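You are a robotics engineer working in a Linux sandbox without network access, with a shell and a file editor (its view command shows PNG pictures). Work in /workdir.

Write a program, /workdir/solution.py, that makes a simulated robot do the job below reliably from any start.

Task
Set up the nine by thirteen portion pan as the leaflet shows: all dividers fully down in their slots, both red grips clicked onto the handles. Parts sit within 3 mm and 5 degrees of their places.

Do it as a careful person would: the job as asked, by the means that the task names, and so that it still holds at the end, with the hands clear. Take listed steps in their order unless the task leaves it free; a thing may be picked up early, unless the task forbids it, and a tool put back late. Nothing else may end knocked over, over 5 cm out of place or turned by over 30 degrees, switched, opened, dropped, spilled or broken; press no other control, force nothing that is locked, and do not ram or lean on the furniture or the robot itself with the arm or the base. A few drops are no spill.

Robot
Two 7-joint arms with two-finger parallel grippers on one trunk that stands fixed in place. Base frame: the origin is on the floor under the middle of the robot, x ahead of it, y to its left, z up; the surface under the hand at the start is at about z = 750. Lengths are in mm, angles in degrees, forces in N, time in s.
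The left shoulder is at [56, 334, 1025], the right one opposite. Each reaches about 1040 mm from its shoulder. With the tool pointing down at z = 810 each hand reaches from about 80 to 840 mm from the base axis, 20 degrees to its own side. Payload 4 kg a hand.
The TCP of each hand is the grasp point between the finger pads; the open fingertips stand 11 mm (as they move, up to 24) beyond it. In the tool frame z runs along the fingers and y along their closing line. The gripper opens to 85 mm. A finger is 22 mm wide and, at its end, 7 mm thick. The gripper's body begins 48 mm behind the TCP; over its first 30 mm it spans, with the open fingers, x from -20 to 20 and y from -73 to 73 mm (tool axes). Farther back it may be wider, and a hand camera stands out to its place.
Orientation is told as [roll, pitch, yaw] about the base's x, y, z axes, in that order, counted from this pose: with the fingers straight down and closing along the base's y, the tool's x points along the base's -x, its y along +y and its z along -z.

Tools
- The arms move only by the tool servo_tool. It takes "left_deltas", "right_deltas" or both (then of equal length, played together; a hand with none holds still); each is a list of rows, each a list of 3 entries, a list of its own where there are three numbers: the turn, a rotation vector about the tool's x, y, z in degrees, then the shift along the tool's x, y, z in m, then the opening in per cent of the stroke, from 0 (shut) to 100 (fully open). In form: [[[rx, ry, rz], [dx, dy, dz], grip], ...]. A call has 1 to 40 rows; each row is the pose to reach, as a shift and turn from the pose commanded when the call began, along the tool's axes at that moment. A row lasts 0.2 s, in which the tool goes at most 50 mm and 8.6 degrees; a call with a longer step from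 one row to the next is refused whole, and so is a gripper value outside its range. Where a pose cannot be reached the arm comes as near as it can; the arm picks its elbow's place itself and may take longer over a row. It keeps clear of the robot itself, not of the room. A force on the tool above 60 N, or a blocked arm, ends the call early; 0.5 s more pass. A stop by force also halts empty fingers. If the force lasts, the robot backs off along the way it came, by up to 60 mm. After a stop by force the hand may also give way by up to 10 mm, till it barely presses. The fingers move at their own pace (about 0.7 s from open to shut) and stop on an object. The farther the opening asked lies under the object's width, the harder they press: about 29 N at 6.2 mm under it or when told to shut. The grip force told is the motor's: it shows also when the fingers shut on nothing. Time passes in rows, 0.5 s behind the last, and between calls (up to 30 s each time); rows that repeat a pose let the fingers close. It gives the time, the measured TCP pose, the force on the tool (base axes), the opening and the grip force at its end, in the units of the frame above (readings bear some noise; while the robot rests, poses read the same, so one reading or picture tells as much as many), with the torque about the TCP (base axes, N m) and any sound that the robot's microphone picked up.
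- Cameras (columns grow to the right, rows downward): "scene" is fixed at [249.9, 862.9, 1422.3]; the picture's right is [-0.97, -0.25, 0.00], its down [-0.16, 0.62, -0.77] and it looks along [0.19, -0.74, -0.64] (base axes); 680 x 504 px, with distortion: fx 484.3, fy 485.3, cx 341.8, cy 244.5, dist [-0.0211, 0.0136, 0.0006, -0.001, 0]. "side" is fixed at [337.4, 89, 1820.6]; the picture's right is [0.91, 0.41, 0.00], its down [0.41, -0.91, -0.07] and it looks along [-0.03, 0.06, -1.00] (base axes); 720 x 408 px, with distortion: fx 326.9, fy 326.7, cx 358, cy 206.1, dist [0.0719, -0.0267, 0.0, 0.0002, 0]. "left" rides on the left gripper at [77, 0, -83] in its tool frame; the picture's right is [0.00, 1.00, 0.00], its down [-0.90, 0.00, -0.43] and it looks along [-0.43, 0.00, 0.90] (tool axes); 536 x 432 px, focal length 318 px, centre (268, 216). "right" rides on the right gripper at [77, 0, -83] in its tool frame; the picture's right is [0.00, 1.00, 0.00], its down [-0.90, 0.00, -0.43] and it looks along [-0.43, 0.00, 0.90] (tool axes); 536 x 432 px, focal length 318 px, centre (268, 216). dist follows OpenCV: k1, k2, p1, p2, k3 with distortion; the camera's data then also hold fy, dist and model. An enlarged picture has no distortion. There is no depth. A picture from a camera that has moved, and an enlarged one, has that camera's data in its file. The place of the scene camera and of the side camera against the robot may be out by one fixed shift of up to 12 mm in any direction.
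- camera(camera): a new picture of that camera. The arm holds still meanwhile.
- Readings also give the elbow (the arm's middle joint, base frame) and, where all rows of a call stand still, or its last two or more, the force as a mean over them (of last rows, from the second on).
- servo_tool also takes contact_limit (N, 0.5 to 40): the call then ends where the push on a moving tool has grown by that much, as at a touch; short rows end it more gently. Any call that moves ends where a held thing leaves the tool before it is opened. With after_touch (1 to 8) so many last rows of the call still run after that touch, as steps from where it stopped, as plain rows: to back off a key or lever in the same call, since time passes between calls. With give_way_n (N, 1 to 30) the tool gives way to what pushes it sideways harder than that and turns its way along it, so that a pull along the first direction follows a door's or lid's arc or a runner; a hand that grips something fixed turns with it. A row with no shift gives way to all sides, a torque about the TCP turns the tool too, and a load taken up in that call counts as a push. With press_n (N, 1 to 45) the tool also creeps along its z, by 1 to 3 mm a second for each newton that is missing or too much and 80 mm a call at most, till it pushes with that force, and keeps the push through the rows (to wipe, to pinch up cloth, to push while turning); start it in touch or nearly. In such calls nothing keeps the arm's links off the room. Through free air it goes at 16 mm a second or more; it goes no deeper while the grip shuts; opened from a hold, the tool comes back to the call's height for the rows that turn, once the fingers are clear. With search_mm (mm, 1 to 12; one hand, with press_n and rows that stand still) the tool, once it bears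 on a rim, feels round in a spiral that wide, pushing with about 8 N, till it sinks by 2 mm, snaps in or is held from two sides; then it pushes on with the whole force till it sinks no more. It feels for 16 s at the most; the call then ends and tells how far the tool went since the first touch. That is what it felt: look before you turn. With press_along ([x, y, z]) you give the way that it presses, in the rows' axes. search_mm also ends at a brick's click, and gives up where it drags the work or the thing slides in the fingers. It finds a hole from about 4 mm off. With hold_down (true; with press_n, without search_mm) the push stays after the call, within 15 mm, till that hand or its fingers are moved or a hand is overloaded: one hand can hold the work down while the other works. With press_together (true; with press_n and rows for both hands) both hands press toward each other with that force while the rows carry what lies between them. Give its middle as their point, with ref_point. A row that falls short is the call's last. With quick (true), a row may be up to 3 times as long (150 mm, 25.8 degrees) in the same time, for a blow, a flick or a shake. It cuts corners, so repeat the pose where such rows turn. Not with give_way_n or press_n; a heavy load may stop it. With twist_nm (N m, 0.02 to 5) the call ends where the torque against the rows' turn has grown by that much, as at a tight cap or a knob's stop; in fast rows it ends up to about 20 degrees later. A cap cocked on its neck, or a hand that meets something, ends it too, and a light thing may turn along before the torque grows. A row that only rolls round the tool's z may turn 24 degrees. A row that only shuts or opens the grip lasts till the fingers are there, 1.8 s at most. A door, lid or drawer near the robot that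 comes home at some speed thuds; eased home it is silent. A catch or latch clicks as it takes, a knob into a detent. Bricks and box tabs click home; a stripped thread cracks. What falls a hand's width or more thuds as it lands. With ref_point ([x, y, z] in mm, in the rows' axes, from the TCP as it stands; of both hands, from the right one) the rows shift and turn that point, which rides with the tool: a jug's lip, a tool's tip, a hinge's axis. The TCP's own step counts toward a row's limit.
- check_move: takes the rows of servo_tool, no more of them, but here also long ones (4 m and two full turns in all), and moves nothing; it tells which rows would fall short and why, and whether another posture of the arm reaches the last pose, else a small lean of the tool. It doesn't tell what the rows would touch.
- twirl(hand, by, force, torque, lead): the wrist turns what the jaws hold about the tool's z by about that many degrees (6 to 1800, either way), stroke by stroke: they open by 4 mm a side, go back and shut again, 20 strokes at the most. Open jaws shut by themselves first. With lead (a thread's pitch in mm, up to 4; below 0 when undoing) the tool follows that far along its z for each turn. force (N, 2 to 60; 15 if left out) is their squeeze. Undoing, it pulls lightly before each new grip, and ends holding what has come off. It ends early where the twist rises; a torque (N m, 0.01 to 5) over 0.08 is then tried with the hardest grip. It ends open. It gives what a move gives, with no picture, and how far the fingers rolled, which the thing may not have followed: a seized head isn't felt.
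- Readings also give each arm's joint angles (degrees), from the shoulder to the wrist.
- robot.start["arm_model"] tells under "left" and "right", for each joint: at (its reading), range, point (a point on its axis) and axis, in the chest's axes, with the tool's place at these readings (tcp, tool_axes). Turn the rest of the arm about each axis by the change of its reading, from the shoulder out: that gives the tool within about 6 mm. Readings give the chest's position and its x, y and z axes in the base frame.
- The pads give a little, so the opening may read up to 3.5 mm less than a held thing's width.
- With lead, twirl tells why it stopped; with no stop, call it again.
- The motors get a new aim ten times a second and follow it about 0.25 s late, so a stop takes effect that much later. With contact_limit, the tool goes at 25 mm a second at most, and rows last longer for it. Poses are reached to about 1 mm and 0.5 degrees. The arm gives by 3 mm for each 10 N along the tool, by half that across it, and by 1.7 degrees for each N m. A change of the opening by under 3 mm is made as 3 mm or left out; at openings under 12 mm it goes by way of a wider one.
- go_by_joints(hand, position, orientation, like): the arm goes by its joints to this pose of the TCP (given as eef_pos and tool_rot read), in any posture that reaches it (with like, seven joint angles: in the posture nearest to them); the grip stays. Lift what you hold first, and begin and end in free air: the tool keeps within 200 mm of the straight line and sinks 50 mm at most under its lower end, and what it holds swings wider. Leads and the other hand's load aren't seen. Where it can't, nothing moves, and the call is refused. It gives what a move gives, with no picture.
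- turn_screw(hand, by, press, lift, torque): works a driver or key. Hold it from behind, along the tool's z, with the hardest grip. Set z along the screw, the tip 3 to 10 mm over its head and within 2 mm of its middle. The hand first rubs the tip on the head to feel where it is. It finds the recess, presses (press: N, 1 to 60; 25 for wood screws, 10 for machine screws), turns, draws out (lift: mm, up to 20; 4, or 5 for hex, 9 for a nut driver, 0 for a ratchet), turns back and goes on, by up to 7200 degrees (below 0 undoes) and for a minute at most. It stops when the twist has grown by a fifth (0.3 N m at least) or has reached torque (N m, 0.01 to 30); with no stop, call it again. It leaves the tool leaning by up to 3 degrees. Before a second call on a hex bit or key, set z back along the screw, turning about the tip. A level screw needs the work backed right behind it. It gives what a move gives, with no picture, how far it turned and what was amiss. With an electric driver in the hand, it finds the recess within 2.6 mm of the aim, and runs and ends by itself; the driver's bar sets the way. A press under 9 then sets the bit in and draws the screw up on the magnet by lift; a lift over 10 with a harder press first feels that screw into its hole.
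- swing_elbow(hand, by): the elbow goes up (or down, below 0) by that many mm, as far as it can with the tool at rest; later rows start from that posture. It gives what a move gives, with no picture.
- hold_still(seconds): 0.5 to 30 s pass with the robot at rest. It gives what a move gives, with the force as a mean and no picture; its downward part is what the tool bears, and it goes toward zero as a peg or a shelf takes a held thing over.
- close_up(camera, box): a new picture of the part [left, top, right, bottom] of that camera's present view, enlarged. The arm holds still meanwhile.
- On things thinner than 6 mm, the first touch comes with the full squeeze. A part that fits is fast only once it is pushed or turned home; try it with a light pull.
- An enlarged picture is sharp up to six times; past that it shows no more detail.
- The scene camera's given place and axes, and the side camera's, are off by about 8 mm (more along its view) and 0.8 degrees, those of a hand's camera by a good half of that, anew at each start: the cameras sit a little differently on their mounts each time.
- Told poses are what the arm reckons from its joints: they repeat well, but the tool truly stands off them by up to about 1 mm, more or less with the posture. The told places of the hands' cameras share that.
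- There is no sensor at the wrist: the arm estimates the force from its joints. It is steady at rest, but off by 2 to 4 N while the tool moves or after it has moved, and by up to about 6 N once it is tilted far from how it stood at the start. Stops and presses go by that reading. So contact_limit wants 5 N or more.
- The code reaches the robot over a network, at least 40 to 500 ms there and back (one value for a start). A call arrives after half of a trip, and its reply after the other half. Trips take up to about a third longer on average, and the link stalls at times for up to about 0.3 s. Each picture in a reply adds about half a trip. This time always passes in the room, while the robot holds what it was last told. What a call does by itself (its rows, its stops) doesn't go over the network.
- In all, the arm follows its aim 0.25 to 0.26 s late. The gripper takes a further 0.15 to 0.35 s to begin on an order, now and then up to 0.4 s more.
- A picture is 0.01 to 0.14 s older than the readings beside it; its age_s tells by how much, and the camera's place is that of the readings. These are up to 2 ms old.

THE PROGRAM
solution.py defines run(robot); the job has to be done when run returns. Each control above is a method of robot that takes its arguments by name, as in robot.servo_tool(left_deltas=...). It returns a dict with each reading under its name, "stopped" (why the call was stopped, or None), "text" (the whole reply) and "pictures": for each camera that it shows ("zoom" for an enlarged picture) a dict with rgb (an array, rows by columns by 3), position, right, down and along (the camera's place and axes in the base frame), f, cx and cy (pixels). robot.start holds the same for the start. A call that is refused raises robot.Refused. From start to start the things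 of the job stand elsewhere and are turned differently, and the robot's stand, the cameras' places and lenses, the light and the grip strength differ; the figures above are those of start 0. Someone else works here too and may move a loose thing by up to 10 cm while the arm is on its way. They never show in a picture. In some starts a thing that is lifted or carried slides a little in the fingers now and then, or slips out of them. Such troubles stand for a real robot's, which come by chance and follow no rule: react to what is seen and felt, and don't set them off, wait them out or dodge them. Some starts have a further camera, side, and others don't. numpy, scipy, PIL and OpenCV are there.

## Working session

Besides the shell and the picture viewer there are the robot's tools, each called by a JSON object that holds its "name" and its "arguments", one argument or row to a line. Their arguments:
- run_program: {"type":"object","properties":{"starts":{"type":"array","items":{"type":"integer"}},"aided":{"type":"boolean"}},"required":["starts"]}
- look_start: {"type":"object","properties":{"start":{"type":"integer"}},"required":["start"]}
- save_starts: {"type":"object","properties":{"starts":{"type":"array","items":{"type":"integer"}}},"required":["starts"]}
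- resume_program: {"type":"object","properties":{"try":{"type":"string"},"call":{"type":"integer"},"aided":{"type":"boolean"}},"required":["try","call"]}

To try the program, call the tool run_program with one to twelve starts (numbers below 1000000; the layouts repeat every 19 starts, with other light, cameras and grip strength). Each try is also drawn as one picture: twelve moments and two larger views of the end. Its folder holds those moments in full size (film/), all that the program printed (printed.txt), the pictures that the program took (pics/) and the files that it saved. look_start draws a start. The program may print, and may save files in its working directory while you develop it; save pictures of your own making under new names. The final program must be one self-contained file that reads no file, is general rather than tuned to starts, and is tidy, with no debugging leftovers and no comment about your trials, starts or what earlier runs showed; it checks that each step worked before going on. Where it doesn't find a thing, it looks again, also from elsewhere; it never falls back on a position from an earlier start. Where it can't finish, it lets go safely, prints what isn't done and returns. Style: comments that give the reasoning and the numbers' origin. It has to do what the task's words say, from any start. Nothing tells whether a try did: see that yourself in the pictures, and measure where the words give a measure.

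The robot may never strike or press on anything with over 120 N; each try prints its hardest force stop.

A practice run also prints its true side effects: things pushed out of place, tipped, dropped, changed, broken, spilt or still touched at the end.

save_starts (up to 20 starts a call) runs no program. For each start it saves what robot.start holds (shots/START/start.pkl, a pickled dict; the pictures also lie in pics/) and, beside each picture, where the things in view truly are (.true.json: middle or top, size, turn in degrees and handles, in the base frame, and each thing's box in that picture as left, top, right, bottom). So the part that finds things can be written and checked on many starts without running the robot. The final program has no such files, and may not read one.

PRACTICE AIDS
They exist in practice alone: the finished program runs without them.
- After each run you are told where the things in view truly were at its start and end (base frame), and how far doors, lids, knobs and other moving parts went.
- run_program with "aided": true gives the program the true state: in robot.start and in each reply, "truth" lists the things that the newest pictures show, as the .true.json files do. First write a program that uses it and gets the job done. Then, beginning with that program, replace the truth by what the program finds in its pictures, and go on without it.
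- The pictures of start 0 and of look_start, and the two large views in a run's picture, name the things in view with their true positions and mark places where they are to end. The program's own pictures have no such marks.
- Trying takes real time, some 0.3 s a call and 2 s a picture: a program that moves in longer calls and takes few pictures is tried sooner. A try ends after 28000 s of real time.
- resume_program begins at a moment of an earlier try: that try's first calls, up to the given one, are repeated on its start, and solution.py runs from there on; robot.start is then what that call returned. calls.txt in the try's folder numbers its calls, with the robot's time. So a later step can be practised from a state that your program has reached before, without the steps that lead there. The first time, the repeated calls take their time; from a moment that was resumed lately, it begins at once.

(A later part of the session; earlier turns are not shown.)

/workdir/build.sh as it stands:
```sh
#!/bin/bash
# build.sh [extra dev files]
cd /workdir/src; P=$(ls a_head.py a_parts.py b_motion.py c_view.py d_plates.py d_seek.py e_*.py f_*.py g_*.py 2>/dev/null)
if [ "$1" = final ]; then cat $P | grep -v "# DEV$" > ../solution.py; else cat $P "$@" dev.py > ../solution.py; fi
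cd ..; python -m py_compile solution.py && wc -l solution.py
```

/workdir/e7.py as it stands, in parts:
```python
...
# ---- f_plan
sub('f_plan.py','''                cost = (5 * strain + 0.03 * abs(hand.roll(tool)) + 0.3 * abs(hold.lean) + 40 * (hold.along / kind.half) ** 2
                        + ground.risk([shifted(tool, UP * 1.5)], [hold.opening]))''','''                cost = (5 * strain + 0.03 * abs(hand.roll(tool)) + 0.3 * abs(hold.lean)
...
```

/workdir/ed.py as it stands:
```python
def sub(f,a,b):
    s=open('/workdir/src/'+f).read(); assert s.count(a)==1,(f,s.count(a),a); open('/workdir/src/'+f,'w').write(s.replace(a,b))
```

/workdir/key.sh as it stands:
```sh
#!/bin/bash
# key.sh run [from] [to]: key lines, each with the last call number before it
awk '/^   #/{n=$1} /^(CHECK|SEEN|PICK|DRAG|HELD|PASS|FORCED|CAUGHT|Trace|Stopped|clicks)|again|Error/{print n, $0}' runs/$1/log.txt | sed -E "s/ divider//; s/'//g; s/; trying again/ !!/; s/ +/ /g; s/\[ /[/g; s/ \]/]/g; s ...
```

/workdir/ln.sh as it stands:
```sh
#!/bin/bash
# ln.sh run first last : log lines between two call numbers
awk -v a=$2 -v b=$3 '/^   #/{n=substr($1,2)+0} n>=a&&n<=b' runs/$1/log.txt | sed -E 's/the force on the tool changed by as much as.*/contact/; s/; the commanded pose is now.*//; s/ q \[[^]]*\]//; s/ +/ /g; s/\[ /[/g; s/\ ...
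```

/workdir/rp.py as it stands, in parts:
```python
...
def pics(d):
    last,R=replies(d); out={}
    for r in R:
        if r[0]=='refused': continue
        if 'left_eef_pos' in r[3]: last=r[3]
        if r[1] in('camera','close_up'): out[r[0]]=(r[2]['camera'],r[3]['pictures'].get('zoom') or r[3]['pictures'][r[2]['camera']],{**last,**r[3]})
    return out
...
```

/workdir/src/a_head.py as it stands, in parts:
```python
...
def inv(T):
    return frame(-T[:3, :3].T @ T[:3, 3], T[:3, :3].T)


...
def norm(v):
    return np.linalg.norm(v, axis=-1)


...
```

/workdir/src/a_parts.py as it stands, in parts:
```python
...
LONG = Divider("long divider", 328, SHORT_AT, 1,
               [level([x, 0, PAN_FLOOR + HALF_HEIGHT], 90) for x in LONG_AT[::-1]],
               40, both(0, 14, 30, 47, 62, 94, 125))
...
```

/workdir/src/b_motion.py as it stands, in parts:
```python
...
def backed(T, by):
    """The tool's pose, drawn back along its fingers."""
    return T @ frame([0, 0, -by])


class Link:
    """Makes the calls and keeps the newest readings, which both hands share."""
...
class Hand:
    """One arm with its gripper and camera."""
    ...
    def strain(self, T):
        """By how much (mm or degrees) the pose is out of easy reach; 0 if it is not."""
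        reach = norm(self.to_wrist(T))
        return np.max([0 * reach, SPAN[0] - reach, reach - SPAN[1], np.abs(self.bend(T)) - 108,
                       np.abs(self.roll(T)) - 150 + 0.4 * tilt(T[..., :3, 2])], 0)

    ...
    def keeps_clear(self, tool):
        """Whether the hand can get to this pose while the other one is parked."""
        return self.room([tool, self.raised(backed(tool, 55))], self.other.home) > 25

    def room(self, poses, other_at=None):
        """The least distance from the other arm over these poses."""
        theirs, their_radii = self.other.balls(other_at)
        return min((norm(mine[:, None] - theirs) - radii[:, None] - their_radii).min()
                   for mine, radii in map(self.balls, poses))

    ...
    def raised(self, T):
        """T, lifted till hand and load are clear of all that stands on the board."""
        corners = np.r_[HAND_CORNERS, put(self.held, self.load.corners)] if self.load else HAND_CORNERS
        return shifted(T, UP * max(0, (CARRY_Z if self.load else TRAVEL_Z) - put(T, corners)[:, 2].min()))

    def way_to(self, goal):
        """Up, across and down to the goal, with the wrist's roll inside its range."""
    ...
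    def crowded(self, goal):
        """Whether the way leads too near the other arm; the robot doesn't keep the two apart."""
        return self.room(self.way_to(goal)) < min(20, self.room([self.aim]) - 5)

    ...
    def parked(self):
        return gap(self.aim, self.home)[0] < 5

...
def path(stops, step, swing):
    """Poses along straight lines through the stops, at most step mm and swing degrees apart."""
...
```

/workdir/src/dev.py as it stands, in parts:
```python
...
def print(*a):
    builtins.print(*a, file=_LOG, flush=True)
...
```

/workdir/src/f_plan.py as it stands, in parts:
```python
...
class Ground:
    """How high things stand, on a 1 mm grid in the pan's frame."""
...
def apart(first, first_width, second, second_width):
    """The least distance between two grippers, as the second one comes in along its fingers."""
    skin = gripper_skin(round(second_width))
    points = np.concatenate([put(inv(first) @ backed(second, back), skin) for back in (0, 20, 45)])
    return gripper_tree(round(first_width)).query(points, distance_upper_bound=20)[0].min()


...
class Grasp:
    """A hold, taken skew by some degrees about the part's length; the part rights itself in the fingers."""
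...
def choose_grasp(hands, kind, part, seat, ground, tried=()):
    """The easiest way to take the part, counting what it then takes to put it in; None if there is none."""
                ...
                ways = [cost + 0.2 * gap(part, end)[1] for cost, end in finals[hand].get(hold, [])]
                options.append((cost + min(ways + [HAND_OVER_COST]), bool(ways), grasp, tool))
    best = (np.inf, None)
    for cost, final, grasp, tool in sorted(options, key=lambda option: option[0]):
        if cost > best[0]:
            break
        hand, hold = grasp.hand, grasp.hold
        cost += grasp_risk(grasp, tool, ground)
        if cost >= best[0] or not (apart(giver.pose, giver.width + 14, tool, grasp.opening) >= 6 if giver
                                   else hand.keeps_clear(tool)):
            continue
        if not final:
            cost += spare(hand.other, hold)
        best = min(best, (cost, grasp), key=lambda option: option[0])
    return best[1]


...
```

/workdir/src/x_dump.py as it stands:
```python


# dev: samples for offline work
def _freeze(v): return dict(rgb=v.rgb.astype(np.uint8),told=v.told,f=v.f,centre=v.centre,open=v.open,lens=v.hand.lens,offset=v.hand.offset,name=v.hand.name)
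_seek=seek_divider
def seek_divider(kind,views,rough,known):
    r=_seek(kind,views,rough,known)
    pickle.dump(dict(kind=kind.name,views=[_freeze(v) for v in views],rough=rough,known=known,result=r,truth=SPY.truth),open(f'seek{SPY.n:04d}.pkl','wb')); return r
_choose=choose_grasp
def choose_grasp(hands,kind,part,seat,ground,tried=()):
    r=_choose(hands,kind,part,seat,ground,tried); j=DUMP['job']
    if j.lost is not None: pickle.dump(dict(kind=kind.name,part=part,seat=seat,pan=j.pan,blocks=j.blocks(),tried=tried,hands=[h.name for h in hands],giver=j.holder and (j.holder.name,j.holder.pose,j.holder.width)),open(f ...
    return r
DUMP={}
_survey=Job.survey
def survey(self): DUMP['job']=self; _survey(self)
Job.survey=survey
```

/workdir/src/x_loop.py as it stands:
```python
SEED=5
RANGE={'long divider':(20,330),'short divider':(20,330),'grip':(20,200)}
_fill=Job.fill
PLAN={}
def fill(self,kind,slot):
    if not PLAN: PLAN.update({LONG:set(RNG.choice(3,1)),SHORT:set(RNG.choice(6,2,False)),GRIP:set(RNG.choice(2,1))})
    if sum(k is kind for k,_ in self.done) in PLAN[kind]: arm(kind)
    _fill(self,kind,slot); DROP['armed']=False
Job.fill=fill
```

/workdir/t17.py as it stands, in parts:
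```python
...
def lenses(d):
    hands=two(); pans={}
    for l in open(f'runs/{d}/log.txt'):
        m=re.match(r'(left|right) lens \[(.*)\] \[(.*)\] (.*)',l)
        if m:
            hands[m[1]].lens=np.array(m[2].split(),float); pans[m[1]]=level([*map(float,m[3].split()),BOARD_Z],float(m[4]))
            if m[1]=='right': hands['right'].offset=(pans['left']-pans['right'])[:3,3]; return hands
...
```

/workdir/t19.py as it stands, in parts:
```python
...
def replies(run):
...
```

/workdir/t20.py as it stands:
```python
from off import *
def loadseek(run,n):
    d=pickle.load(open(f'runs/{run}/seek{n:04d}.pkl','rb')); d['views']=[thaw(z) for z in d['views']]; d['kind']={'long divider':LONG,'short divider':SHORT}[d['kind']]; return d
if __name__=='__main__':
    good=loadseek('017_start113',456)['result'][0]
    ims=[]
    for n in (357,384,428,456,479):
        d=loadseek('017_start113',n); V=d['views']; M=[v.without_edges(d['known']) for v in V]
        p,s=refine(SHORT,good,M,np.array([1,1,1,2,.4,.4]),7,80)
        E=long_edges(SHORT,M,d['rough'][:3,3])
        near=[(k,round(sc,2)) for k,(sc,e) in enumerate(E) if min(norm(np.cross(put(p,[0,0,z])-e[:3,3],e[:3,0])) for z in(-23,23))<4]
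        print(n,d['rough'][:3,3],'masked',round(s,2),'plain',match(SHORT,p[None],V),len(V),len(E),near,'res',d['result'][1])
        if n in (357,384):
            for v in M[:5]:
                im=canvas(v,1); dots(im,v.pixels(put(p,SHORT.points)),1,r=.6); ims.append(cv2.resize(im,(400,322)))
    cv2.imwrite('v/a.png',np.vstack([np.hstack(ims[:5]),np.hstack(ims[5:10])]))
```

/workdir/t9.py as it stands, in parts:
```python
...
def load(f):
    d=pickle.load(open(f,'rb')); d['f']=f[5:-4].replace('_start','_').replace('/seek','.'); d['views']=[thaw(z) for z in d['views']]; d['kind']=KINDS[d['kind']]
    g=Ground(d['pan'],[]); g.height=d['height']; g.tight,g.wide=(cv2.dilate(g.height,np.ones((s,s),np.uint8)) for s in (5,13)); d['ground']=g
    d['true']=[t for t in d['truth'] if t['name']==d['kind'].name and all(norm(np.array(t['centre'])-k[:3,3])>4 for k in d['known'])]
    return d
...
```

```bash
cd /workdir && ls runs/025_start131 | head -30; cat > t41.py <<'EOF'
from t17 import *
d='025_start131'
f=open(f'runs/{d}/replies.pkl','rb'); start=pickle.load(f); R={}
while True:
    try: r=pickle.load(f)
    except EOFError: break
    if r[0]!='refused': R[r[0]]=r[3]
    if r[0]==96: break
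class Rb: pass
rb=Rb(); rb.start=start
link=Link(rb); link.reply=R[79]
L,Rr=Hand(link,'left'),Hand(link,'right'); L.other,Rr.other=Rr,L
Rr.offset=lenses(d)['right'].offset; Rr.aim=Rr.pose
pl=pickle.load(open(f'runs/{d}/plan0078.pkl','rb'))
part=pl['part']; L.load=LONG; L.held=inv(L.pose)@part
g=Ground(pl['pan'],pl['blocks'])
gr=choose_grasp([Rr],LONG,part,pl['seat'],g)
print(gr.hold.along,gr.hold.lean,gr.skew)
goal=backed(part@gr.pose,90)
print([round(Rr.room([T])) for T in Rr.way_to(goal)])
for h in LONG.holds:
    if h.roll==0 and h.depth==25 and h.along in(-47,-62,-94) and h.lean in (0,10,20):
        for sk in (0,15):
            T=part@Grasp(Rr,h,sk).pose
            print(h.along,h.lean,sk,round(float(Rr.strain(T))),round(Rr.room([backed(T,90)])),round(Rr.room(Rr.way_to(backed(T,90)))),end=' | ')
EOF
python t41.py
```

```text
calls.txt
film
film.png
log.txt
pics
plan0061.pkl
plan0078.pkl
plan0094.pkl
plan0115.pkl
plan0330.pkl
plan0429.pkl
plan0454.pkl
plan0465.pkl
plan0498.pkl
plan0531.pkl
plan0564.pkl
plan0602.pkl
plan0637.pkl
plan0659.pkl
plan0690.pkl
printed.txt
replies.pkl
seek0061.pkl
seek0115.pkl
seek0330.pkl
seek0429.pkl
seek0454.pkl
seek0498.pkl
seek0531.pkl
seek0564.pkl
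-47 10 15
[447, 445, 416, 388, 360, 333, 306, 280, 255, 229, 203, 178, 153, 128, 105, 82, 62, 45, 34, 29, 33, 42, 36, 16, 1]
-94 0 0 0 9 -11 | -94 0 15 0 -24 -24 | -94 0 0 50 9 -23 | -94 0 15 47 -24 -30 | -94 10 0 0 58 43 | -94 10 15 0 44 41 | -94 10 0 44 -20 -35 | -94 10 15 43 -59 -59 | -94 20 0 0 66 47 | -94 20 15 0 65 44 | -94 20 0 38 -5 -59 | -94 20 15 39 -45 -62 | -62 0 0 0 -6 -26 | -62 0 15 0 -48 -48 | -62 0 0 50 -6 -30 | -62 0 15 48 -48 -51 | -62 10 0 0 35 21 | -62 10 15 0 14 14 | -62 10 0 44 -23 -48 | -62 10 15 43 -61 -61 | -62 20 0 0 67 38 | -62 20 15 0 55 35 | -62 20 0 38 7 -73 | -62 20 15 39 -33 -74 | -47 0 0 0 -14 -30 | -47 0 15 0 -57 -57 | -47 0 0 51 -14 -35 | -47 0 15 48 -57 -58 | -47 10 0 0 26 9 | -47 10 15 0 1 1 | -47 10 0 44 -20 -57 | -47 10 15 43 -64 -64 | -47 20 0 0 56 35 | -47 20 15 0 43 31 | -47 20 0 38 19 -78 | -47 20 15 39 -19 -80 | 
```

```bash
cd /workdir && cat > /tmp/e.py <<'EOF'
from ed import sub
sub('b_motion.py','''        """Whether the hand can get to this pose while the other one is parked."""
        return''','''        """Whether the hand can get to this pose while the other one is parked, or holds out a part to it."""
        if self.other.load:
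            goal = backed(tool, 90)
            return not self.crowded(goal) or self.room(path([self.home, self.raised(goal), goal], 40, 20)) > 21
        return''')
sub('f_plan.py','''        if cost >= best[0] or not (apart(giver.pose, giver.width + 14, tool, grasp.opening) >= 6 if giver
                                   else hand.keeps_clear(tool)):
            continue
''','''        if (cost >= best[0] or not hand.keeps_clear(tool)
                or (giver and apart(giver.pose, giver.width + 14, tool, grasp.opening) < 6)):
            continue
''')
EOF
python /tmp/e.py; sed -i '/^for h in LONG.holds/,$d' t41.py; time python t41.py; ./build.sh x_dump.py x_force.py x_loop.py
```

```text
-47 15 15
[447, 443, 414, 386, 357, 330, 303, 276, 249, 222, 196, 170, 144, 120, 96, 74, 55, 40, 31, 31, 40, 48, 51, 36]
2340 solution.py
real	0m1.928s
user	0m2.030s
sys	0m0.074s
```

{"name": "run_program", "arguments": {
  "starts": [131,142,143,144,145,146],
  "aided": true
}}

```text
start 131: the program ran to its end; ended at 1669 s after 740 calls; force stops 0; side effects: none; picture: runs/027_start131/film.png
truly, at the start (base frame, mm): portion pan middle [595.0, 93.0, 789.0], turned -90.0 degrees; long divider middle [545.0, 426.0, 793.0], turned 0.0 degrees; long divider middle [545.0, 386.0, 793.0], turned 0.0 degrees; long divider middle [545.0, 346.0, 793.0], turned 0.0 degrees; short divider middle [487.0, -157.0, 793.0], turned 0.0 degrees; short divider middle [487.0, -187.0, 793.0], turned 0.0 degrees; short divider middle [487.0, -217.0, 793.0], turned 0.0 degrees; short divider middle [487.0, -247.0, 793.0], turned 0.0 degrees; short divider middle [487.0, -277.0, 793.0], turned 0.0 degrees; short divider middle [487.0, -307.0, 793.0], turned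 0.0 degrees; silicone grip middle [409.0, 116.0, 771.0], turned -90.0 degrees; silicone grip middle [407.0, -64.0, 771.0], turned -37.0 degrees; short divider holder middle [487.0, -232.0, 773.0], turned -90.0 degrees; beech pastry board middle [545.0, 71.0, 756.0], turned -90.0 degrees; long divider holder middle [545.0, 386.0, 773.0], turned -90.0 degrees
truly, at the end (base frame, mm): portion pan middle [596.0, 93.0, 789.0], turned -90.0 degrees; long divider middle [538.0, 93.0, 789.0], turned -90.0 degrees; long divider middle [596.0, 93.0, 789.0], turned -90.0 degrees; long divider middle [653.0, 93.0, 789.0], turned -90.0 degrees; short divider middle [595.0, 212.0, 789.0], turned 0.0 degrees; short divider middle [596.0, 164.0, 789.0], turned 0.0 degrees; short divider middle [595.0, 117.0, 789.0], turned 0.0 degrees; short divider middle [596.0, 70.0, 789.0], turned 0.0 degrees; short divider middle [596.0, 22.0, 789.0], turned 0.0 degrees; short divider middle [596.0, -24.0, 789.0], turned 0.0 degrees; silicone grip middle [596.0, -107.0, 812.0], turned -90.0 degrees; silicone grip middle [596.0, 293.0, 812.0], turned -90.0 degrees; plastic measure middle [610.0, -634.0, 753.0], turned 178.0 degrees; long divider holder middle [545.0, 387.0, 773.0], turned -90.0 degrees
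a long divider slipped out of the left hand; trying again
a short divider slipped out of the right hand; trying again
a short divider slipped out of the right hand; trying again
a grip slipped out of the left hand; trying again
All nine dividers are down in their slots and both grips have clicked on.

start 142: the program ran to its end; ended at 1473 s after 624 calls; force stops 0; side effects: none; picture: runs/027_start142/film.png
truly, at the start (base frame, mm): portion pan middle [595.0, 93.0, 789.0], turned -90.0 degrees; long divider middle [545.0, 426.0, 793.0], turned 0.0 degrees; long divider middle [545.0, 386.0, 793.0], turned 0.0 degrees; long divider middle [545.0, 346.0, 793.0], turned 0.0 degrees; short divider middle [487.0, -157.0, 793.0], turned 0.0 degrees; short divider middle [487.0, -187.0, 793.0], turned 0.0 degrees; short divider middle [487.0, -217.0, 793.0], turned 0.0 degrees; short divider middle [487.0, -247.0, 793.0], turned 0.0 degrees; short divider middle [487.0, -277.0, 793.0], turned 0.0 degrees; short divider middle [487.0, -307.0, 793.0], turned 0.0 degrees; silicone grip middle [399.0, 112.0, 771.0], turned 48.0 degrees; silicone grip middle [404.0, -81.0, 771.0], turned 88.0 degrees; short divider holder middle [487.0, -232.0, 773.0], turned -90.0 degrees; beech pastry board middle [545.0, 71.0, 756.0], turned -90.0 degrees; long divider holder middle [545.0, 386.0, 773.0], turned -90.0 degrees
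truly, at the end (base frame, mm): portion pan middle [596.0, 93.0, 789.0], turned -90.0 degrees; long divider middle [539.0, 93.0, 789.0], turned -90.0 degrees; long divider middle [596.0, 93.0, 789.0], turned 90.0 degrees; long divider middle [653.0, 93.0, 789.0], turned -90.0 degrees; short divider middle [596.0, 212.0, 789.0], turned 0.0 degrees; short divider middle [596.0, 164.0, 789.0], turned 0.0 degrees; short divider middle [596.0, 117.0, 789.0], turned 0.0 degrees; short divider middle [597.0, 70.0, 789.0], turned 0.0 degrees; short divider middle [597.0, 23.0, 789.0], turned 0.0 degrees; short divider middle [597.0, -25.0, 789.0], turned 0.0 degrees; silicone grip middle [596.0, 293.0, 812.0], turned 90.0 degrees; silicone grip middle [596.0, -107.0, 812.0], turned 90.0 degrees; plastic measure middle [610.0, -634.0, 753.0], turned 178.0 degrees; long divider holder middle [546.0, 385.0, 773.0], turned -89.0 degrees
a long divider slipped out of the left hand; trying again
a long divider slipped out of the right hand; trying again
a short divider slipped out of the left hand; trying again
a short divider slipped out of the right hand; trying again
a grip slipped out of the left hand; trying again
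All nine dividers are down in their slots and both grips have clicked on.

start 143: the program ran to its end; ended at 1491 s after 592 calls; force stops 0; side effects: none; picture: runs/027_start143/film.png
truly, at the start (base frame, mm): portion pan middle [502.0, 185.0, 789.0], turned -90.0 degrees; long divider middle [450.0, 517.0, 793.0], turned 0.0 degrees; long divider middle [450.0, 477.0, 793.0], turned 0.0 degrees; long divider middle [450.0, 437.0, 793.0], turned 0.0 degrees; short divider middle [395.0, -66.0, 793.0], turned 0.0 degrees; short divider middle [395.0, -96.0, 793.0], turned 0.0 degrees; short divider middle [395.0, -126.0, 793.0], turned 0.0 degrees; short divider middle [395.0, -156.0, 793.0], turned 0.0 degrees; short divider middle [395.0, -186.0, 793.0], turned 0.0 degrees; short divider middle [396.0, -216.0, 793.0], turned 0.0 degrees; silicone grip middle [306.0, 319.0, 771.0], turned 73.0 degrees; silicone grip middle [311.0, 119.0, 771.0], turned -79.0 degrees; short divider holder middle [395.0, -141.0, 773.0], turned -90.0 degrees; long divider holder middle [450.0, 477.0, 773.0], turned -90.0 degrees; beech pastry board middle [452.0, 162.0, 756.0], turned -90.0 degrees
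truly, at the end (base frame, mm): portion pan middle [502.0, 184.0, 789.0], turned -90.0 degrees; long divider middle [445.0, 184.0, 789.0], turned -90.0 degrees; long divider middle [502.0, 184.0, 789.0], turned -90.0 degrees; long divider middle [559.0, 185.0, 789.0], turned -90.0 degrees; short divider middle [502.0, 302.0, 789.0], turned 0.0 degrees; short divider middle [501.0, 255.0, 789.0], turned 0.0 degrees; short divider middle [501.0, 208.0, 789.0], turned 0.0 degrees; short divider middle [502.0, 160.0, 789.0], turned 0.0 degrees; short divider middle [503.0, 113.0, 789.0], turned 0.0 degrees; short divider middle [503.0, 66.0, 789.0], turned 0.0 degrees; silicone grip middle [501.0, 384.0, 812.0], turned 90.0 degrees; silicone grip middle [503.0, -16.0, 812.0], turned -90.0 degrees; long divider holder middle [450.0, 476.0, 773.0], turned -90.0 degrees; plastic measure middle [510.0, -534.0, 753.0], turned 178.0 degrees; plastic measure middle [670.0, -642.0, 753.0], turned -5.0 degrees; plastic measure middle [690.0, -511.0, 752.0], turned 10.0 degrees
a long divider slipped out of the left hand; trying again
a long divider slipped out of the left hand; trying again
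a short divider slipped out of the right hand; trying again
a short divider slipped out of the right hand; trying again
a grip slipped out of the left hand; trying again
All nine dividers are down in their slots and both grips have clicked on.

start 144: the program ran to its end; ended at 1616 s after 644 calls; force stops 0; side effects: none; picture: runs/027_start144/film.png
truly, at the start (base frame, mm): portion pan middle [501.0, 137.0, 789.0], turned -90.0 degrees; long divider middle [450.0, 470.0, 793.0], turned 0.0 degrees; long divider middle [451.0, 430.0, 793.0], turned 0.0 degrees; long divider middle [451.0, 390.0, 793.0], turned 0.0 degrees; short divider middle [393.0, -113.0, 793.0], turned 0.0 degrees; short divider middle [393.0, -143.0, 793.0], turned 0.0 degrees; short divider middle [393.0, -173.0, 793.0], turned 0.0 degrees; short divider middle [394.0, -203.0, 793.0], turned 0.0 degrees; short divider middle [394.0, -233.0, 793.0], turned 0.0 degrees; short divider middle [394.0, -263.0, 793.0], turned 0.0 degrees; silicone grip middle [318.0, 270.0, 771.0], turned 163.0 degrees; silicone grip middle [338.0, 6.0, 771.0], turned 167.0 degrees; short divider holder middle [393.0, -188.0, 773.0], turned -90.0 degrees; beech pastry board middle [451.0, 115.0, 756.0], turned -90.0 degrees; long divider holder middle [451.0, 430.0, 773.0], turned -90.0 degrees
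truly, at the end (base frame, mm): portion pan middle [501.0, 138.0, 789.0], turned -90.0 degrees; long divider middle [444.0, 138.0, 789.0], turned -90.0 degrees; long divider middle [501.0, 138.0, 789.0], turned -90.0 degrees; long divider middle [559.0, 137.0, 789.0], turned -90.0 degrees; short divider middle [502.0, 256.0, 789.0], turned 0.0 degrees; short divider middle [502.0, 208.0, 789.0], turned 0.0 degrees; short divider middle [502.0, 161.0, 789.0], turned 0.0 degrees; short divider middle [502.0, 114.0, 789.0], turned 0.0 degrees; short divider middle [502.0, 67.0, 789.0], turned 0.0 degrees; short divider middle [502.0, 20.0, 789.0], turned 0.0 degrees; silicone grip middle [502.0, 338.0, 812.0], turned 90.0 degrees; silicone grip middle [501.0, -62.0, 812.0], turned 90.0 degrees; plastic measure middle [510.0, -634.0, 753.0], turned 178.0 degrees; long divider holder middle [451.0, 431.0, 773.0], turned -90.0 degrees; plastic measure middle [690.0, -611.0, 752.0], turned 10.0 degrees; plastic measure middle [670.0, -742.0, 753.0], turned -5.0 degrees
a long divider slipped out of the left hand; trying again
a short divider slipped out of the right hand; trying again
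a short divider slipped out of the right hand; trying again
the grip is not home in its place; trying again
a grip slipped out of the left hand; trying again
the fingers missed the grip; trying again
All nine dividers are down in their slots and both grips have clicked on.

start 145: the program ran to its end; ended at 1282 s after 591 calls; force stops 0; side effects: none; picture: runs/027_start145/film.png
truly, at the start (base frame, mm): portion pan middle [499.0, 212.0, 789.0], turned -90.0 degrees; long divider middle [451.0, 545.0, 793.0], turned 0.0 degrees; long divider middle [451.0, 505.0, 793.0], turned 0.0 degrees; long divider middle [450.0, 465.0, 793.0], turned 0.0 degrees; short divider middle [389.0, -37.0, 793.0], turned 0.0 degrees; short divider middle [389.0, -67.0, 793.0], turned 0.0 degrees; short divider middle [389.0, -97.0, 793.0], turned 0.0 degrees; short divider middle [389.0, -127.0, 793.0], turned 0.0 degrees; short divider middle [388.0, -157.0, 793.0], turned 0.0 degrees; short divider middle [388.0, -187.0, 793.0], turned 0.0 degrees; silicone grip middle [311.0, 333.0, 771.0], turned -59.0 degrees; silicone grip middle [313.0, 106.0, 771.0], turned 0.0 degrees; short divider holder middle [389.0, -112.0, 773.0], turned -90.0 degrees; long divider holder middle [451.0, 505.0, 773.0], turned -90.0 degrees; beech pastry board middle [449.0, 190.0, 756.0], turned -90.0 degrees
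truly, at the end (base frame, mm): portion pan middle [500.0, 212.0, 789.0], turned -90.0 degrees; long divider middle [443.0, 212.0, 789.0], turned -90.0 degrees; long divider middle [500.0, 212.0, 789.0], turned -90.0 degrees; long divider middle [557.0, 211.0, 789.0], turned -90.0 degrees; short divider middle [501.0, 330.0, 789.0], turned -1.0 degrees; short divider middle [501.0, 282.0, 789.0], turned 0.0 degrees; short divider middle [501.0, 235.0, 789.0], turned -1.0 degrees; short divider middle [500.0, 189.0, 789.0], turned 0.0 degrees; short divider middle [500.0, 141.0, 789.0], turned -1.0 degrees; short divider middle [500.0, 94.0, 789.0], turned 0.0 degrees; silicone grip middle [501.0, 412.0, 812.0], turned -90.0 degrees; silicone grip middle [498.0, 12.0, 812.0], turned 89.0 degrees; long divider holder middle [451.0, 505.0, 773.0], turned -90.0 degrees; plastic measure middle [510.0, -584.0, 753.0], turned 178.0 degrees
a long divider slipped out of the left hand; trying again
a short divider slipped out of the right hand; trying again
a short divider slipped out of the right hand; trying again
a grip slipped out of the left hand; trying again
All nine dividers are down in their slots and both grips have clicked on.

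start 146: the program ran to its end; ended at 2264 s after 880 calls; force stops 0; side effects: none; picture: runs/027_start146/film.png
truly, at the start (base frame, mm): portion pan middle [645.0, 143.0, 789.0], turned -90.0 degrees; long divider middle [595.0, 476.0, 793.0], turned 0.0 degrees; long divider middle [595.0, 436.0, 793.0], turned 0.0 degrees; long divider middle [595.0, 396.0, 793.0], turned 0.0 degrees; short divider middle [537.0, -107.0, 793.0], turned 0.0 degrees; short divider middle [537.0, -137.0, 793.0], turned 0.0 degrees; short divider middle [537.0, -167.0, 793.0], turned 0.0 degrees; short divider middle [537.0, -197.0, 793.0], turned 0.0 degrees; short divider middle [537.0, -227.0, 793.0], turned 0.0 degrees; short divider middle [537.0, -257.0, 793.0], turned 0.0 degrees; silicone grip middle [472.0, 221.0, 771.0], turned 141.0 degrees; silicone grip middle [435.0, 101.0, 771.0], turned 1.0 degrees; beech pastry board middle [595.0, 121.0, 756.0], turned -90.0 degrees; long divider holder middle [595.0, 436.0, 773.0], turned -90.0 degrees; short divider holder middle [537.0, -182.0, 773.0], turned -90.0 degrees
truly, at the end (base frame, mm): portion pan middle [645.0, 144.0, 789.0], turned -90.0 degrees; long divider middle [588.0, 144.0, 789.0], turned -90.0 degrees; long divider middle [645.0, 144.0, 789.0], turned -90.0 degrees; long divider middle [702.0, 144.0, 789.0], turned -90.0 degrees; short divider middle [645.0, 262.0, 789.0], turned 0.0 degrees; short divider middle [646.0, 215.0, 789.0], turned 0.0 degrees; short divider middle [645.0, 168.0, 789.0], turned 0.0 degrees; short divider middle [645.0, 121.0, 789.0], turned 0.0 degrees; short divider middle [536.0, -210.0, 793.0], turned -1.0 degrees; short divider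 middle [536.0, -243.0, 793.0], turned -1.0 degrees; silicone grip middle [472.0, 221.0, 771.0], turned 141.0 degrees; silicone grip middle [435.0, 101.0, 771.0], turned 1.0 degrees; long divider holder middle [595.0, 445.0, 773.0], turned -91.0 degrees; plastic measure middle [660.0, -584.0, 753.0], turned 178.0 degrees
ivider slipped out of the left hand; trying again
a short divider slipped out of the left hand; trying again
a short divider slipped out of the right hand; trying again
the short divider can't be taken where it lies; trying again
the short divider can't be taken where it lies; trying again
the short divider can't be taken where it lies; trying again
the short divider can't be taken where it lies; trying again
the short divider can't be taken where it lies; trying again
the short divider can't be taken where it lies; trying again
the short divider can't be taken where it lies; trying again
the short divider can't be taken where it lies; trying again
the short divider can't be taken where it lies; trying again
the short divider can't be taken where it lies; trying again
Stopped, as the short divider can't be taken where it lies. Not in place: 0 x long divider, 2 x short divider, 2 x grip.
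```

```bash
cd /workdir && ./key.sh 027_start146 | grep -n "" | sed -n '1,45p' | cut -c1-150; grep -n "RACK short" runs/027_start146/log.txt | tail -14 | head -5
```

```text
1:#73 FORCED DROP row 2 of 6
2:#74 a long slipped out of the left hand !!
3:#92 SEEN long [-51.4 296.7 28.9] x [-1. 0. 0.] z [0. -0. 1.] 0.56 err [-1 3 -2] tilt 0
4:#92 PICK long left [593.6 442. 790.9] {roll 0 along 0 lean 0 depth 25 skew 0}
5:#108 CAUGHT [45.1 26.8] 0.0 [0. 0.]
6:#117 CAUGHT [45.2 25.7] 0.7 [1.2 0.]
7:#189 a short slipped out of the left hand !!
8:#209 SEEN short [-108.2 -249.3 28.2] x [1. 0. -0.] z [0. 0. 1.] 0.57 err [-1 1 -3] tilt 0
9:#211 PICK short left [537.4 -104.7 790.2] {roll 0 along 21 lean 0 depth 25 skew 0}
10:#218 a short slipped out of the left hand !!
11:#239 SEEN short [-107.7 -246.2 29.6] x [1. -0. -0.] z [0. 0. 1.] 0.56 err [0 2 -1] tilt 5
12:#241 PICK short left [537.7 -101.6 791.6] {roll 0 along 21 lean 0 depth 25 skew 0}
13:#282 FORCED DROP row 5 of 14
14:#283 a short slipped out of the left hand !!
15:#302 SEEN short [-55.9 -116.7 61.3] x [-1. 0. 0.1] z [0.1 0.1 1.] 0.54 err [-1 2 -2] tilt 9
16:#302 PICK short left [587.3 28.6 823.3] {roll 0 along -21 lean 0 depth 25 skew 0}
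17:#408 FORCED DROP row 4 of 6
18:#409 a short slipped out of the right hand !!
19:#427 SEEN short [-115.7 -418.7 -5.3] x [-1. -0. 0.] z [0. -1. 0.1] 0.51 err [-6 -31 -36] tilt 6
20:#437 SEEN short [209.1 15.7 11.2] x [-0.1 -1. 0.] z [-0.5 0.1 -0.9] 0.52 err [209 -6 -16] tilt 0
21:#447 SEEN short [-210.8 -15.7 15.5] x [-0. -1. 0.] z [-1. -0. -0.3] 0.4 err [-211 8 -12] tilt 0
22:#458 SEEN short [-110.2 -352.6 29.8] x [-1. 0. 0.] z [0. 0.1 1.] 0.52 err [-1 3 -1] tilt 4
23:#469 SEEN short [-247.1 -194.6 10.2] x [-0. -1. -0.] z [-0.2 0. -1.] 0.48 err [-138 160 -21] tilt 4
24:#469 the short cant be taken where it lies !!
25:#486 SEEN short [187.6 -202.3 11.5] x [0.1 1. -0.] z [-0.5 0.1 -0.8] 0.44 err [185 -179 -15] tilt 0
26:#496 SEEN short [209.7 17.2 11.] x [0.1 1. 0.] z [-0.5 0.1 -0.9] 0.52 err [209 -6 -16] tilt 0
27:#506 SEEN short [15.2 374.4 -1.8] x [1. -0. -0.] z [0. 1. -0.3] 0.42 err [17 258 -29] tilt 0
28:#517 SEEN short [-106.5 -356. 29.3] x [-1. 0. 0.] z [0. 0.1 1.] 0.51 err [-1 1 -2] tilt 4
29:#529 SEEN short [-206.4 -333.4 -5.4] x [-0. -1. -0.] z [-1. 0. 0.] 0.48 err [-101 24 -36] tilt 4
30:#529 the short cant be taken where it lies !!
31:#545 SEEN short [209.2 19.4 12.1] x [-0.1 -1. 0.] z [-0.5 0.1 -0.9] 0.44 err [208 -4 -15] tilt 0
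32:#545 the short cant be taken where it lies !!
33:#561 SEEN short [5.7 3.1 47.1] x [-1. 0. 0.] z [0. 1. -0.] 0.56 err [4 -19 20] tilt 0
34:#571 SEEN short [-231.1 -51.2 2.5] x [0. -1. 0.] z [-0.7 -0. -0.7] 0.41 err [-233 -25 -24] tilt 0
35:#581 SEEN short [210.6 17.8 10.3] x [-0.1 -1. -0.] z [-0.5 0.1 -0.9] 0.53 err [209 -6 -17] tilt 0
36:#591 SEEN short [-239.2 172.1 18.6] x [0. 1. -0.] z [0.3 -0. -1.] 0.4 err [-239 58 -8] tilt 0
37:#602 SEEN short [-105.9 -355.8 28.9] x [1. -0. -0.] z [0. 0.1 1.] 0.51 err [-1 1 -2] tilt 4
38:#614 SEEN short [-205.9 -336.6 -5.3] x [-0. -1. -0.] z [-1. 0. 0.] 0.49 err [-101 21 -36] tilt 4
39:#614 DRAG left [-79.1 28. -0.5] 0 [-188.9 -65.7 0.]
40:#634 SEEN short [211.3 19.6 10.2] x [0.1 1. -0.] z [-0.5 0.1 -0.9] 0.48 err [210 -4 -17] tilt 0
41:#644 SEEN short [209.7 17.7 11.4] x [-0.1 -1. 0.] z [-0.5 0.1 -0.9] 0.52 err [208 -6 -16] tilt 0
42:#654 SEEN short [-209.4 -18.1 16.3] x [-0. -1. 0.] z [-1. -0. -0.3] 0.4 err [-211 8 -11] tilt 0
43:#665 SEEN short [-106. -355.2 28.2] x [1. -0. 0.] z [-0. 0.1 1.] 0.52 err [-1 1 -3] tilt 4
44:#677 SEEN short [-206.2 -336.4 -5.8] x [-0. -1. -0.] z [-1. 0. 0.] 0.5 err [-101 21 -37] tilt 4
45:#677 the short cant be taken where it lies !!
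495:RACK short divider 3 of 3
542:RACK short divider 2 of 2
560:RACK short divider 2 of 1
627:RACK short divider 2 of 1
694:RACK short divider 2 of 1
```

```bash
cd /workdir && cat src/d_seek.py; sed -n '/^def standing/,/^def /p;/^def refine/,/^def /p;/^def match/,/^def /p' src/d_plates.py; ls runs/*/seek*.pkl | wc -l; ls t*.py | xargs grep -l "seek0\|seek\*" 
```

```text
def segments(view):
    """The straight edges in a picture, as the rays through their two ends."""
    root = np.sqrt(view.rgb + 4)
    images = (root.mean(2) * 15.5, np.clip(100 + 30 * (root[..., 0] - root[..., 2]), 0, 255))
    found = [cv2.createLineSegmentDetector().detect(image.astype(np.uint8))[0] for image in images]
    ends = np.concatenate([np.zeros((0, 2, 2))] + [lines.reshape(-1, 2, 2) for lines in found if lines is not None])
    return view.rays(ends[(norm(ends[:, 0] - ends[:, 1]) > 28) & view.shows(ends.mean(1))])


def edges_in_space(views, near):
    """Middles and directions of the lines near this point that two of the views have in common."""
    lines = []
    for (first, rays), (second, others) in itertools.combinations([(view, segments(view)) for view in views], 2):
        # Each edge and its camera span a plane; the ends of the one are carried onto the plane of the other.
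        planes, other_planes = (unit(np.cross(r[:, 0], r[:, 1])) for r in (rays, others))
        i, j = np.nonzero(np.abs(planes @ other_planes.T) < np.cos(np.radians(12)))
        depths = (other_planes[j] @ (second.eye - first.eye))[:, None] / (rays[i] * other_planes[j, None]).sum(-1)
        ends = first.eye + rays[i] * depths[..., None]
        along = unit(others[j, 1] - others[j, 0])[:, None]
        here, there = (np.sort((r * along).sum(-1), 1) for r in (unit(ends - second.eye), others[j]))
        shared = np.minimum(here[:, 1], there[:, 1]) - np.maximum(here[:, 0], there[:, 0])
        good = ((shared * FOCAL > 20) & (depths > 0).all(1) & (norm(ends.mean(1) - near) < 300)
                & (ends[..., 2] > TABLE_Z - 5).all(1) & (np.abs(ends[..., 2] - near[2]) < 130).all(1))
        lines.append(np.stack([ends.mean(1), unit(ends[:, 1] - ends[:, 0])], 1)[good])
    return np.concatenate(lines)


def line_support(views, middles, directions, places, weights):
    """The mean edge strength at these places along each line; the views count with their weights."""
    points = (middles[:, None] + directions[:, None] * places[:, None]).astype(np.float32)
    total, count = 0, 0
    for view, weight in zip(views, weights):
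        pixels = view.pixels(points)
        seen = view.shows(pixels) * weight
        total, count = total + seen * edge_strength(view, pixels, unit(np.gradient(pixels, axis=1))), count + seen
    return total / np.maximum(count, 0.6 * len(views))


def long_edges(kind, views, near):
    """The plainest edges that are as long as the divider, as poses with x along them."""
    middles, directions = edges_in_space(views, near).transpose(1, 0, 2)
    places = span(-2.4, 2.4, 1 / 15) * kind.half
    support = line_support(views, middles, directions, places, np.ones(len(views)))
    # The edges of board and table run on past both ends.
    window = np.r_[[-0.025] * 6, 0, [1 / 31] * 31, 0, [-0.025] * 6]
    support = ndimage.correlate1d(support, window, 1, mode="constant")
    middles, scores = middles + directions * places[support.argmax(1), None], support.max(1)
    edges = []
    while scores.size and scores.max() > 0.2 and len(edges) < 30:
        k = scores.argmax()
        across = unit(np.cross(UP + 0.01 * Y, directions[k]))
        edges.append(frame(middles[k], np.array([directions[k], across, np.cross(directions[k], across)]).T))
        ends = middles[:, None] + directions[:, None] * [[-60], [60]] - middles[k]
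        scores = scores * (norm(np.cross(ends, directions[k])).max(1) > 3.5)
    return edges


def seek_divider(kind, plain_views, rough, known):
    """The pose of a divider that lies in any way near the rough one, and its match.

    The edges of the known boxes are left out, for a wall of the pan looks much like a divider.
    """
    views = [view.without_edges(known) for view in plain_views]
    sheets, rolls = [], span(0, 358.5, 1.5)
    for edge in long_edges(kind, views, rough[:3, 3]):
        # The other long edge lies anywhere round the first, even on a known one, but not under the table.
        poses = variants(edge, grid([0], [0], [0], rolls, [0], [0])) @ frame(UP * HALF_HEIGHT)
        others = poses[:, :3, 3] + poses[:, :3, 2] * HALF_HEIGHT
        second = line_support(plain_views, others, poses[:, :3, 0], np.linspace(-1, 1, 31) * kind.half,
                              [broadside(poses, view) for view in views]).mean(1) * (others[:, 2] > TABLE_Z - 5)
        sheets += [poses[k] for k in leaders(rolls[:, None], second, 7, 6)]
    tries = []
    for sheet in sheets:
        # The ends and notches are slid along both.
        poses = variants(sheet, grid(span(-50, 50, 1), [0], [0], (0, 180), [0], [0]))
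        pose = poses[match(kind, poses, views, ~kind.lengthwise).argmax()]
        tries.append((match(kind, pose[None], views)[0], pose))
    fits = [refine(kind, pose, views, FREE_SPREAD, 7, 80) for _, pose in sorted(tries, key=lambda item: -item[0])[:8]]
    pose, score = max(fits + [(rough, 0)], key=lambda fit: fit[1])
    return polish(kind, pose, plain_views, FREE_SPREAD / 2), score
def match(kind, poses, views, chosen=None):
    """How well the outline fits the views at each pose; the long and the cross edges count alike."""
    if chosen is None:
        return (match(kind, poses, views, kind.lengthwise) + match(kind, poses, views, ~kind.lengthwise)) / 2
    scores = []
    for first in range(0, len(poses), 2000):
        found = [outline_support(kind, poses[first:first + 2000], view, chosen) for view in views]
        total = sum((strength * seen).sum(1) for strength, seen in found)
        count = sum(seen.sum(1) for _, seen in found)
        scores.append(total / np.maximum(count, 0.4 * len(kind.points[chosen]) * len(views)))
    return np.concatenate(scores)


def refine(kind, pose, views, spread, rounds=10, count=120):
def refine(kind, pose, views, spread, rounds=10, count=120):
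    """Climbs to the best match near the pose; spread is the first step size in its six freedoms."""
    random = np.random.default_rng(0)
    middle, cloud = np.zeros(6), random.normal(size=(count, 6)) * spread
    for _ in range(rounds):
        steps = middle + cloud
        steps[0] = middle
        # Of equal matches, the one nearer to the given pose wins.
        scores = match(kind, variants(pose, steps), views) - 0.002 * ((steps / np.maximum(spread, 1e-6)) ** 2).sum(1)
        best = steps[np.argsort(-scores)[:count // 8]]
        cloud = random.normal(size=(count, len(best))) @ (best - middle) / np.sqrt(len(best))
        middle = best.mean(0)
    pose = nudged(pose, middle)
    return pose, match(kind, pose[None], views)[0]


def polish(kind, pose, views, doubt):
def standing(view, kind, pan):
    """Poses of the dividers of this kind that stand upright outside the pan, nearest to it first.

    From above, their top edges mirror the ceiling: thin lines that are much bluer than the wood.
    """
    size = 620
    origin = view.on_level(view.centre, RACK_TOP)[:2] - size / 2
    cool = cv2.GaussianBlur(view.rgb[..., 2] - 0.5 * view.rgb[..., 0], (0, 0), 0.6)  # about 0 on wood
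    ridge = cv2.morphologyEx(cool, cv2.MORPH_TOPHAT, np.ones((7, 7), np.uint8))
    lines, valid = view.from_above(np.clip(ridge / 16 - 0.3, 0, 1), origin, (size, size), 1.0, RACK_TOP)
    lines *= valid
    outline = put(pan, np.array([[1, 1, 0], [1, -1, 0], [-1, -1, 0], [-1, 1, 0]]) * [RIM[0] + 8, RIM[1] + 8, 0])
    cv2.fillConvexPoly(lines, np.rint(outline[:, 1::-1] - origin[::-1]).astype(np.int32), 0)
    end, found = int(kind.half) - 2, []
    for yaw in span(-40, 40, 0.8):
        turned = cv2.warpAffine(lines, cv2.getRotationMatrix2D((size / 2, size / 2), -yaw, 1), (size, size))
        # The line has to be there all along, and to stop at both ends.
        whole, piece = cv2.blur(turned, (3, 2 * end + 1)), cv2.blur(turned, (3, 21))
        ends = [np.roll(piece, s * (end - 10), 0) - np.roll(piece, s * (end + 11), 0) for s in (-1, 1)]
        score = np.minimum(np.minimum(*ends), whole) * 0.5 + (sum(ends) + 2 * whole) / 8
        best = score.max(0)
        for column in np.flatnonzero((best > 0.62) & (best == ndimage.maximum_filter1d(best, 15))):
            place = turn(UP * yaw) @ [score[:, column].argmax() - size / 2, column - size / 2, 0]
            found.append((best[column], level(place + [*(origin + size / 2), RACK_TOP - HALF_HEIGHT], yaw)))
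    poses = []
    for _, pose in sorted(found, key=lambda item: -item[0]):
        if all(abs(put(inv(other), pose[:3, 3])[1]) > 12 for other in poses):
            poses.append(pose)
    return sorted(poses, key=lambda pose: abs(put(inv(pose), pan[:3, 3])[1]))


def fit_held(kind, tool, guess, views):
351
t21.py
t24.py
t25.py
t9.py
```

```bash
cd /workdir && cat t25.py; python rp.py 3 450 027_start146:$(awk '/^   #/ && $2=="camera"{n=substr($1,2); if(n>409&&n<=427) printf "%s,",n}' runs/027_start146/log.txt | sed 's/,$//' | awk -F, '{s=$2; for(i=NF-4;i<=NF;i++) s=s","$i; print s}'); ./ln.sh 027_start146 404 412 140
```

```text
from t20 import *
out=[]
for f in sorted(glob.glob('runs/01[1-9]*/seek*.pkl')):
    run,n=f.split('/')[1],int(f[-8:-4]); pf=f'runs/{run}/plan{n:04d}.pkl'
    if not os.path.exists(pf): continue
    d=loadseek(run,n); p=pickle.load(open(pf,'rb')); seat=p['seat']; kind=d['kind']
    if gap(seat,d['rough'])[0]>150: continue
    V=[v.without_edges(d['known']) for v in d['views']]
    q,s=refine(kind,seat,V,np.array([.3,.6,.6,.1,.05,.2]),5)
    top=put(q,UP*HALF_HEIGHT)
    ls=line_support(V,top[None],q[None,:3,0],np.linspace(-.9,.9,31)*kind.half,np.ones(len(V))).mean()
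    there=min(norm(t['centre']-seat[:3,3]) for t in d['truth'] if t['name']==kind.name)<4
    out.append((bool(there),round(float(s),2),round(float(ls),2)))
print(sorted(out))
 #404 978s r [506. -209.7 869.7] [0 5 180] F [2 2 -1] w 16.1 
 #405 camera right 
last look [0. -0.1 0. ] 0.42 [0.8]
 #406 979s r [506.7 -209.3 859.9] [0 5 179] F [0 1 0] w 16.1 
 #407 982s r [511.4 -209.5 815.5] [0 5 179] F [-1 2 0] w 16.1 cl7 
 #408 984s r [511.5 -209.8 815.6] [0 5 179] F [-1 1 0] w 2.1 
FORCED DROP row 4 of 6
 #409 988s r [511.2 -209.9 886.9] [0 5 179] F [1 1 -3] w 0.0 
a short divider slipped out of the right hand; trying again
 #410 989s r [511.2 -209.9 886.9] [0 5 179] F [1 2 -3] w 16.1 
 #411 991s r [508.9 -209.6 957. ] [0 5 180] F [0 1 -3] w 16.1 
 #412 995s r [579.6 113.7 1034.9] [0 26 -180] F [1 1 -3] w 84.7 
```

View /workdir/v/a.png

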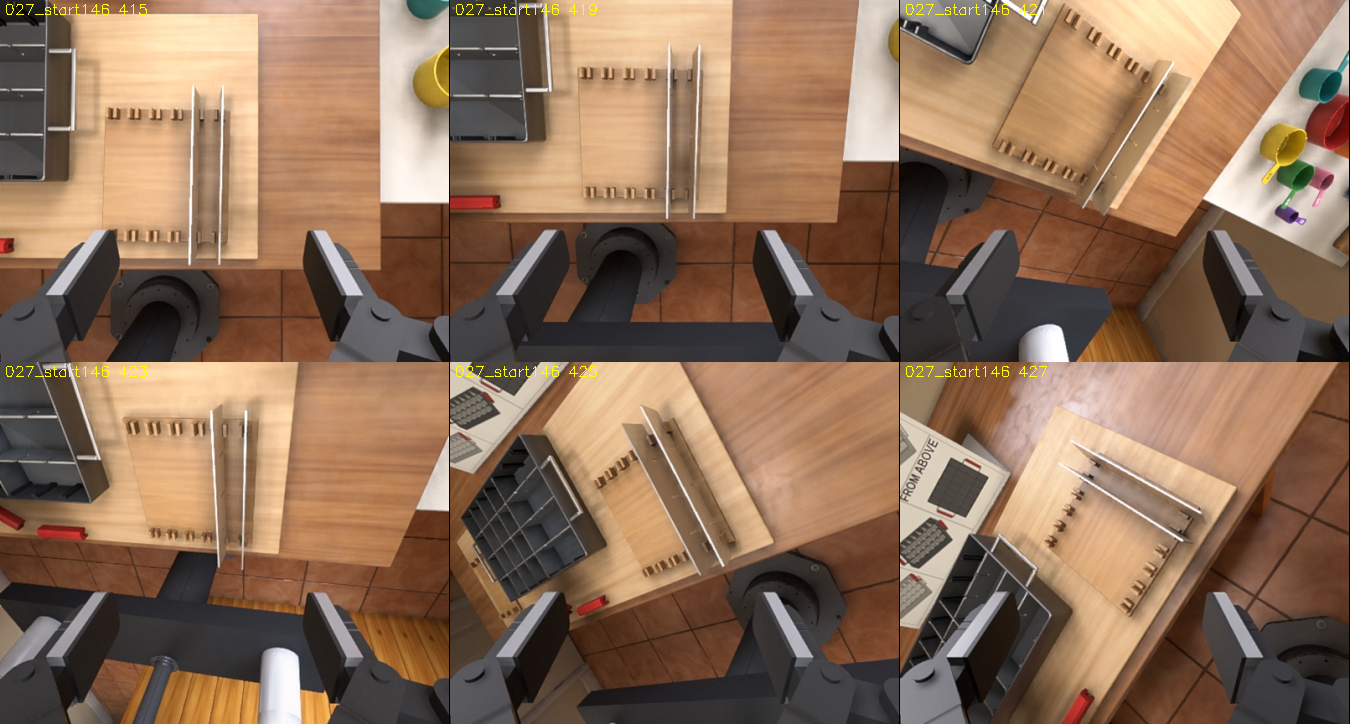

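```bash
cd /workdir && nproc; cat t20.py | head -30; python - <<'EOF'
import pickle
d=pickle.load(open('runs/027_start146/seek0427.pkl','rb'))
for t in d['truth']:
    if 'board' in t['name'] or 'pan' in t['name'] or 'holder' in t['name']: print({k:v for k,v in t.items() if k!='box'})
EOF
grep -n "SPREAD =" src/*.py; for f in runs/*/seek*.pkl; do echo ${f:5:3}; done | uniq -c | tr '\n' ' '
```

```text
2
from off import *
def loadseek(run,n):
    d=pickle.load(open(f'runs/{run}/seek{n:04d}.pkl','rb')); d['views']=[thaw(z) for z in d['views']]; d['kind']={'long divider':LONG,'short divider':SHORT}[d['kind']]; return d
if __name__=='__main__':
    good=loadseek('017_start113',456)['result'][0]
    ims=[]
    for n in (357,384,428,456,479):
        d=loadseek('017_start113',n); V=d['views']; M=[v.without_edges(d['known']) for v in V]
        p,s=refine(SHORT,good,M,np.array([1,1,1,2,.4,.4]),7,80)
        E=long_edges(SHORT,M,d['rough'][:3,3])
        near=[(k,round(sc,2)) for k,(sc,e) in enumerate(E) if min(norm(np.cross(put(p,[0,0,z])-e[:3,3],e[:3,0])) for z in(-23,23))<4]
        print(n,d['rough'][:3,3],'masked',round(s,2),'plain',match(SHORT,p[None],V),len(V),len(E),near,'res',d['result'][1])
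        if n in (357,384):
            for v in M[:5]:
                im=canvas(v,1); dots(im,v.pixels(put(p,SHORT.points)),1,r=.6); ims.append(cv2.resize(im,(400,322)))
    cv2.imwrite('v/a.png',np.vstack([np.hstack(ims[:5]),np.hstack(ims[5:10])]))
{'name': 'portion pan', 'centre': [645.0, 144.0, 789.0], 'size': [406.0, 235.0, 54.0], 'yaw': -90.0, 'tilt': 0, 'foot_top_z': [762.0, 816.0]}
{'name': 'short divider holder', 'centre': [537.0, -166.0, 773.0], 'size': [180.0, 190.0, 22.0], 'yaw': -91.0, 'tilt': 0, 'foot_top_z': [762.0, 784.0]}
{'name': 'beech pastry board', 'centre': [595.0, 121.0, 756.0], 'size': [840.0, 360.0, 12.0], 'yaw': -90.0, 'tilt': 0, 'foot_top_z': [750.0, 762.0]}
src/d_plates.py:7:UPRIGHT_SPREAD = np.array([0.3, 0.6, 0.1, 0.1, 0.05, 0.2])
src/d_plates.py:8:FREE_SPREAD = np.array([1, 1, 1, 2, 0.4, 0.4])
      3 009      25 010       4 014      53 015      60 017      30 018      19 019      80 024      11 025      66 027 
```

```bash
cd /workdir && cat > t42.py <<'EOF'
from t17 import *
P=pics('027_start146'); last={}
for n in sorted(P):
    for t in P[n][2].get('truth') or []:
        if 'holder' in t['name']:
            c=np.array(t['centre'][:2]); 
            if t['name'] not in last or norm(c-last[t['name']][0])>2.5: print(n,'prev seen',last.get(t['name'],(0,0))[1],t['name'],c,t['yaw']); last[t['name']]=(c,n)
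            else: last[t['name']]=(last[t['name']][0],n)
EOF
python t42.py
```

```text
6 prev seen 0 long divider holder [595. 436.] -90.0
10 prev seen 0 short divider holder [ 537. -182.] -90.0
78 prev seen 70 long divider holder [595. 439.] -90.0
152 prev seen 145 long divider holder [595. 445.] -91.0
251 prev seen 244 short divider holder [ 537. -178.] -90.0
289 prev seen 278 short divider holder [ 537. -173.] -90.0
345 prev seen 338 short divider holder [ 537. -170.] -91.0
413 prev seen 405 short divider holder [ 537. -166.] -91.0
```

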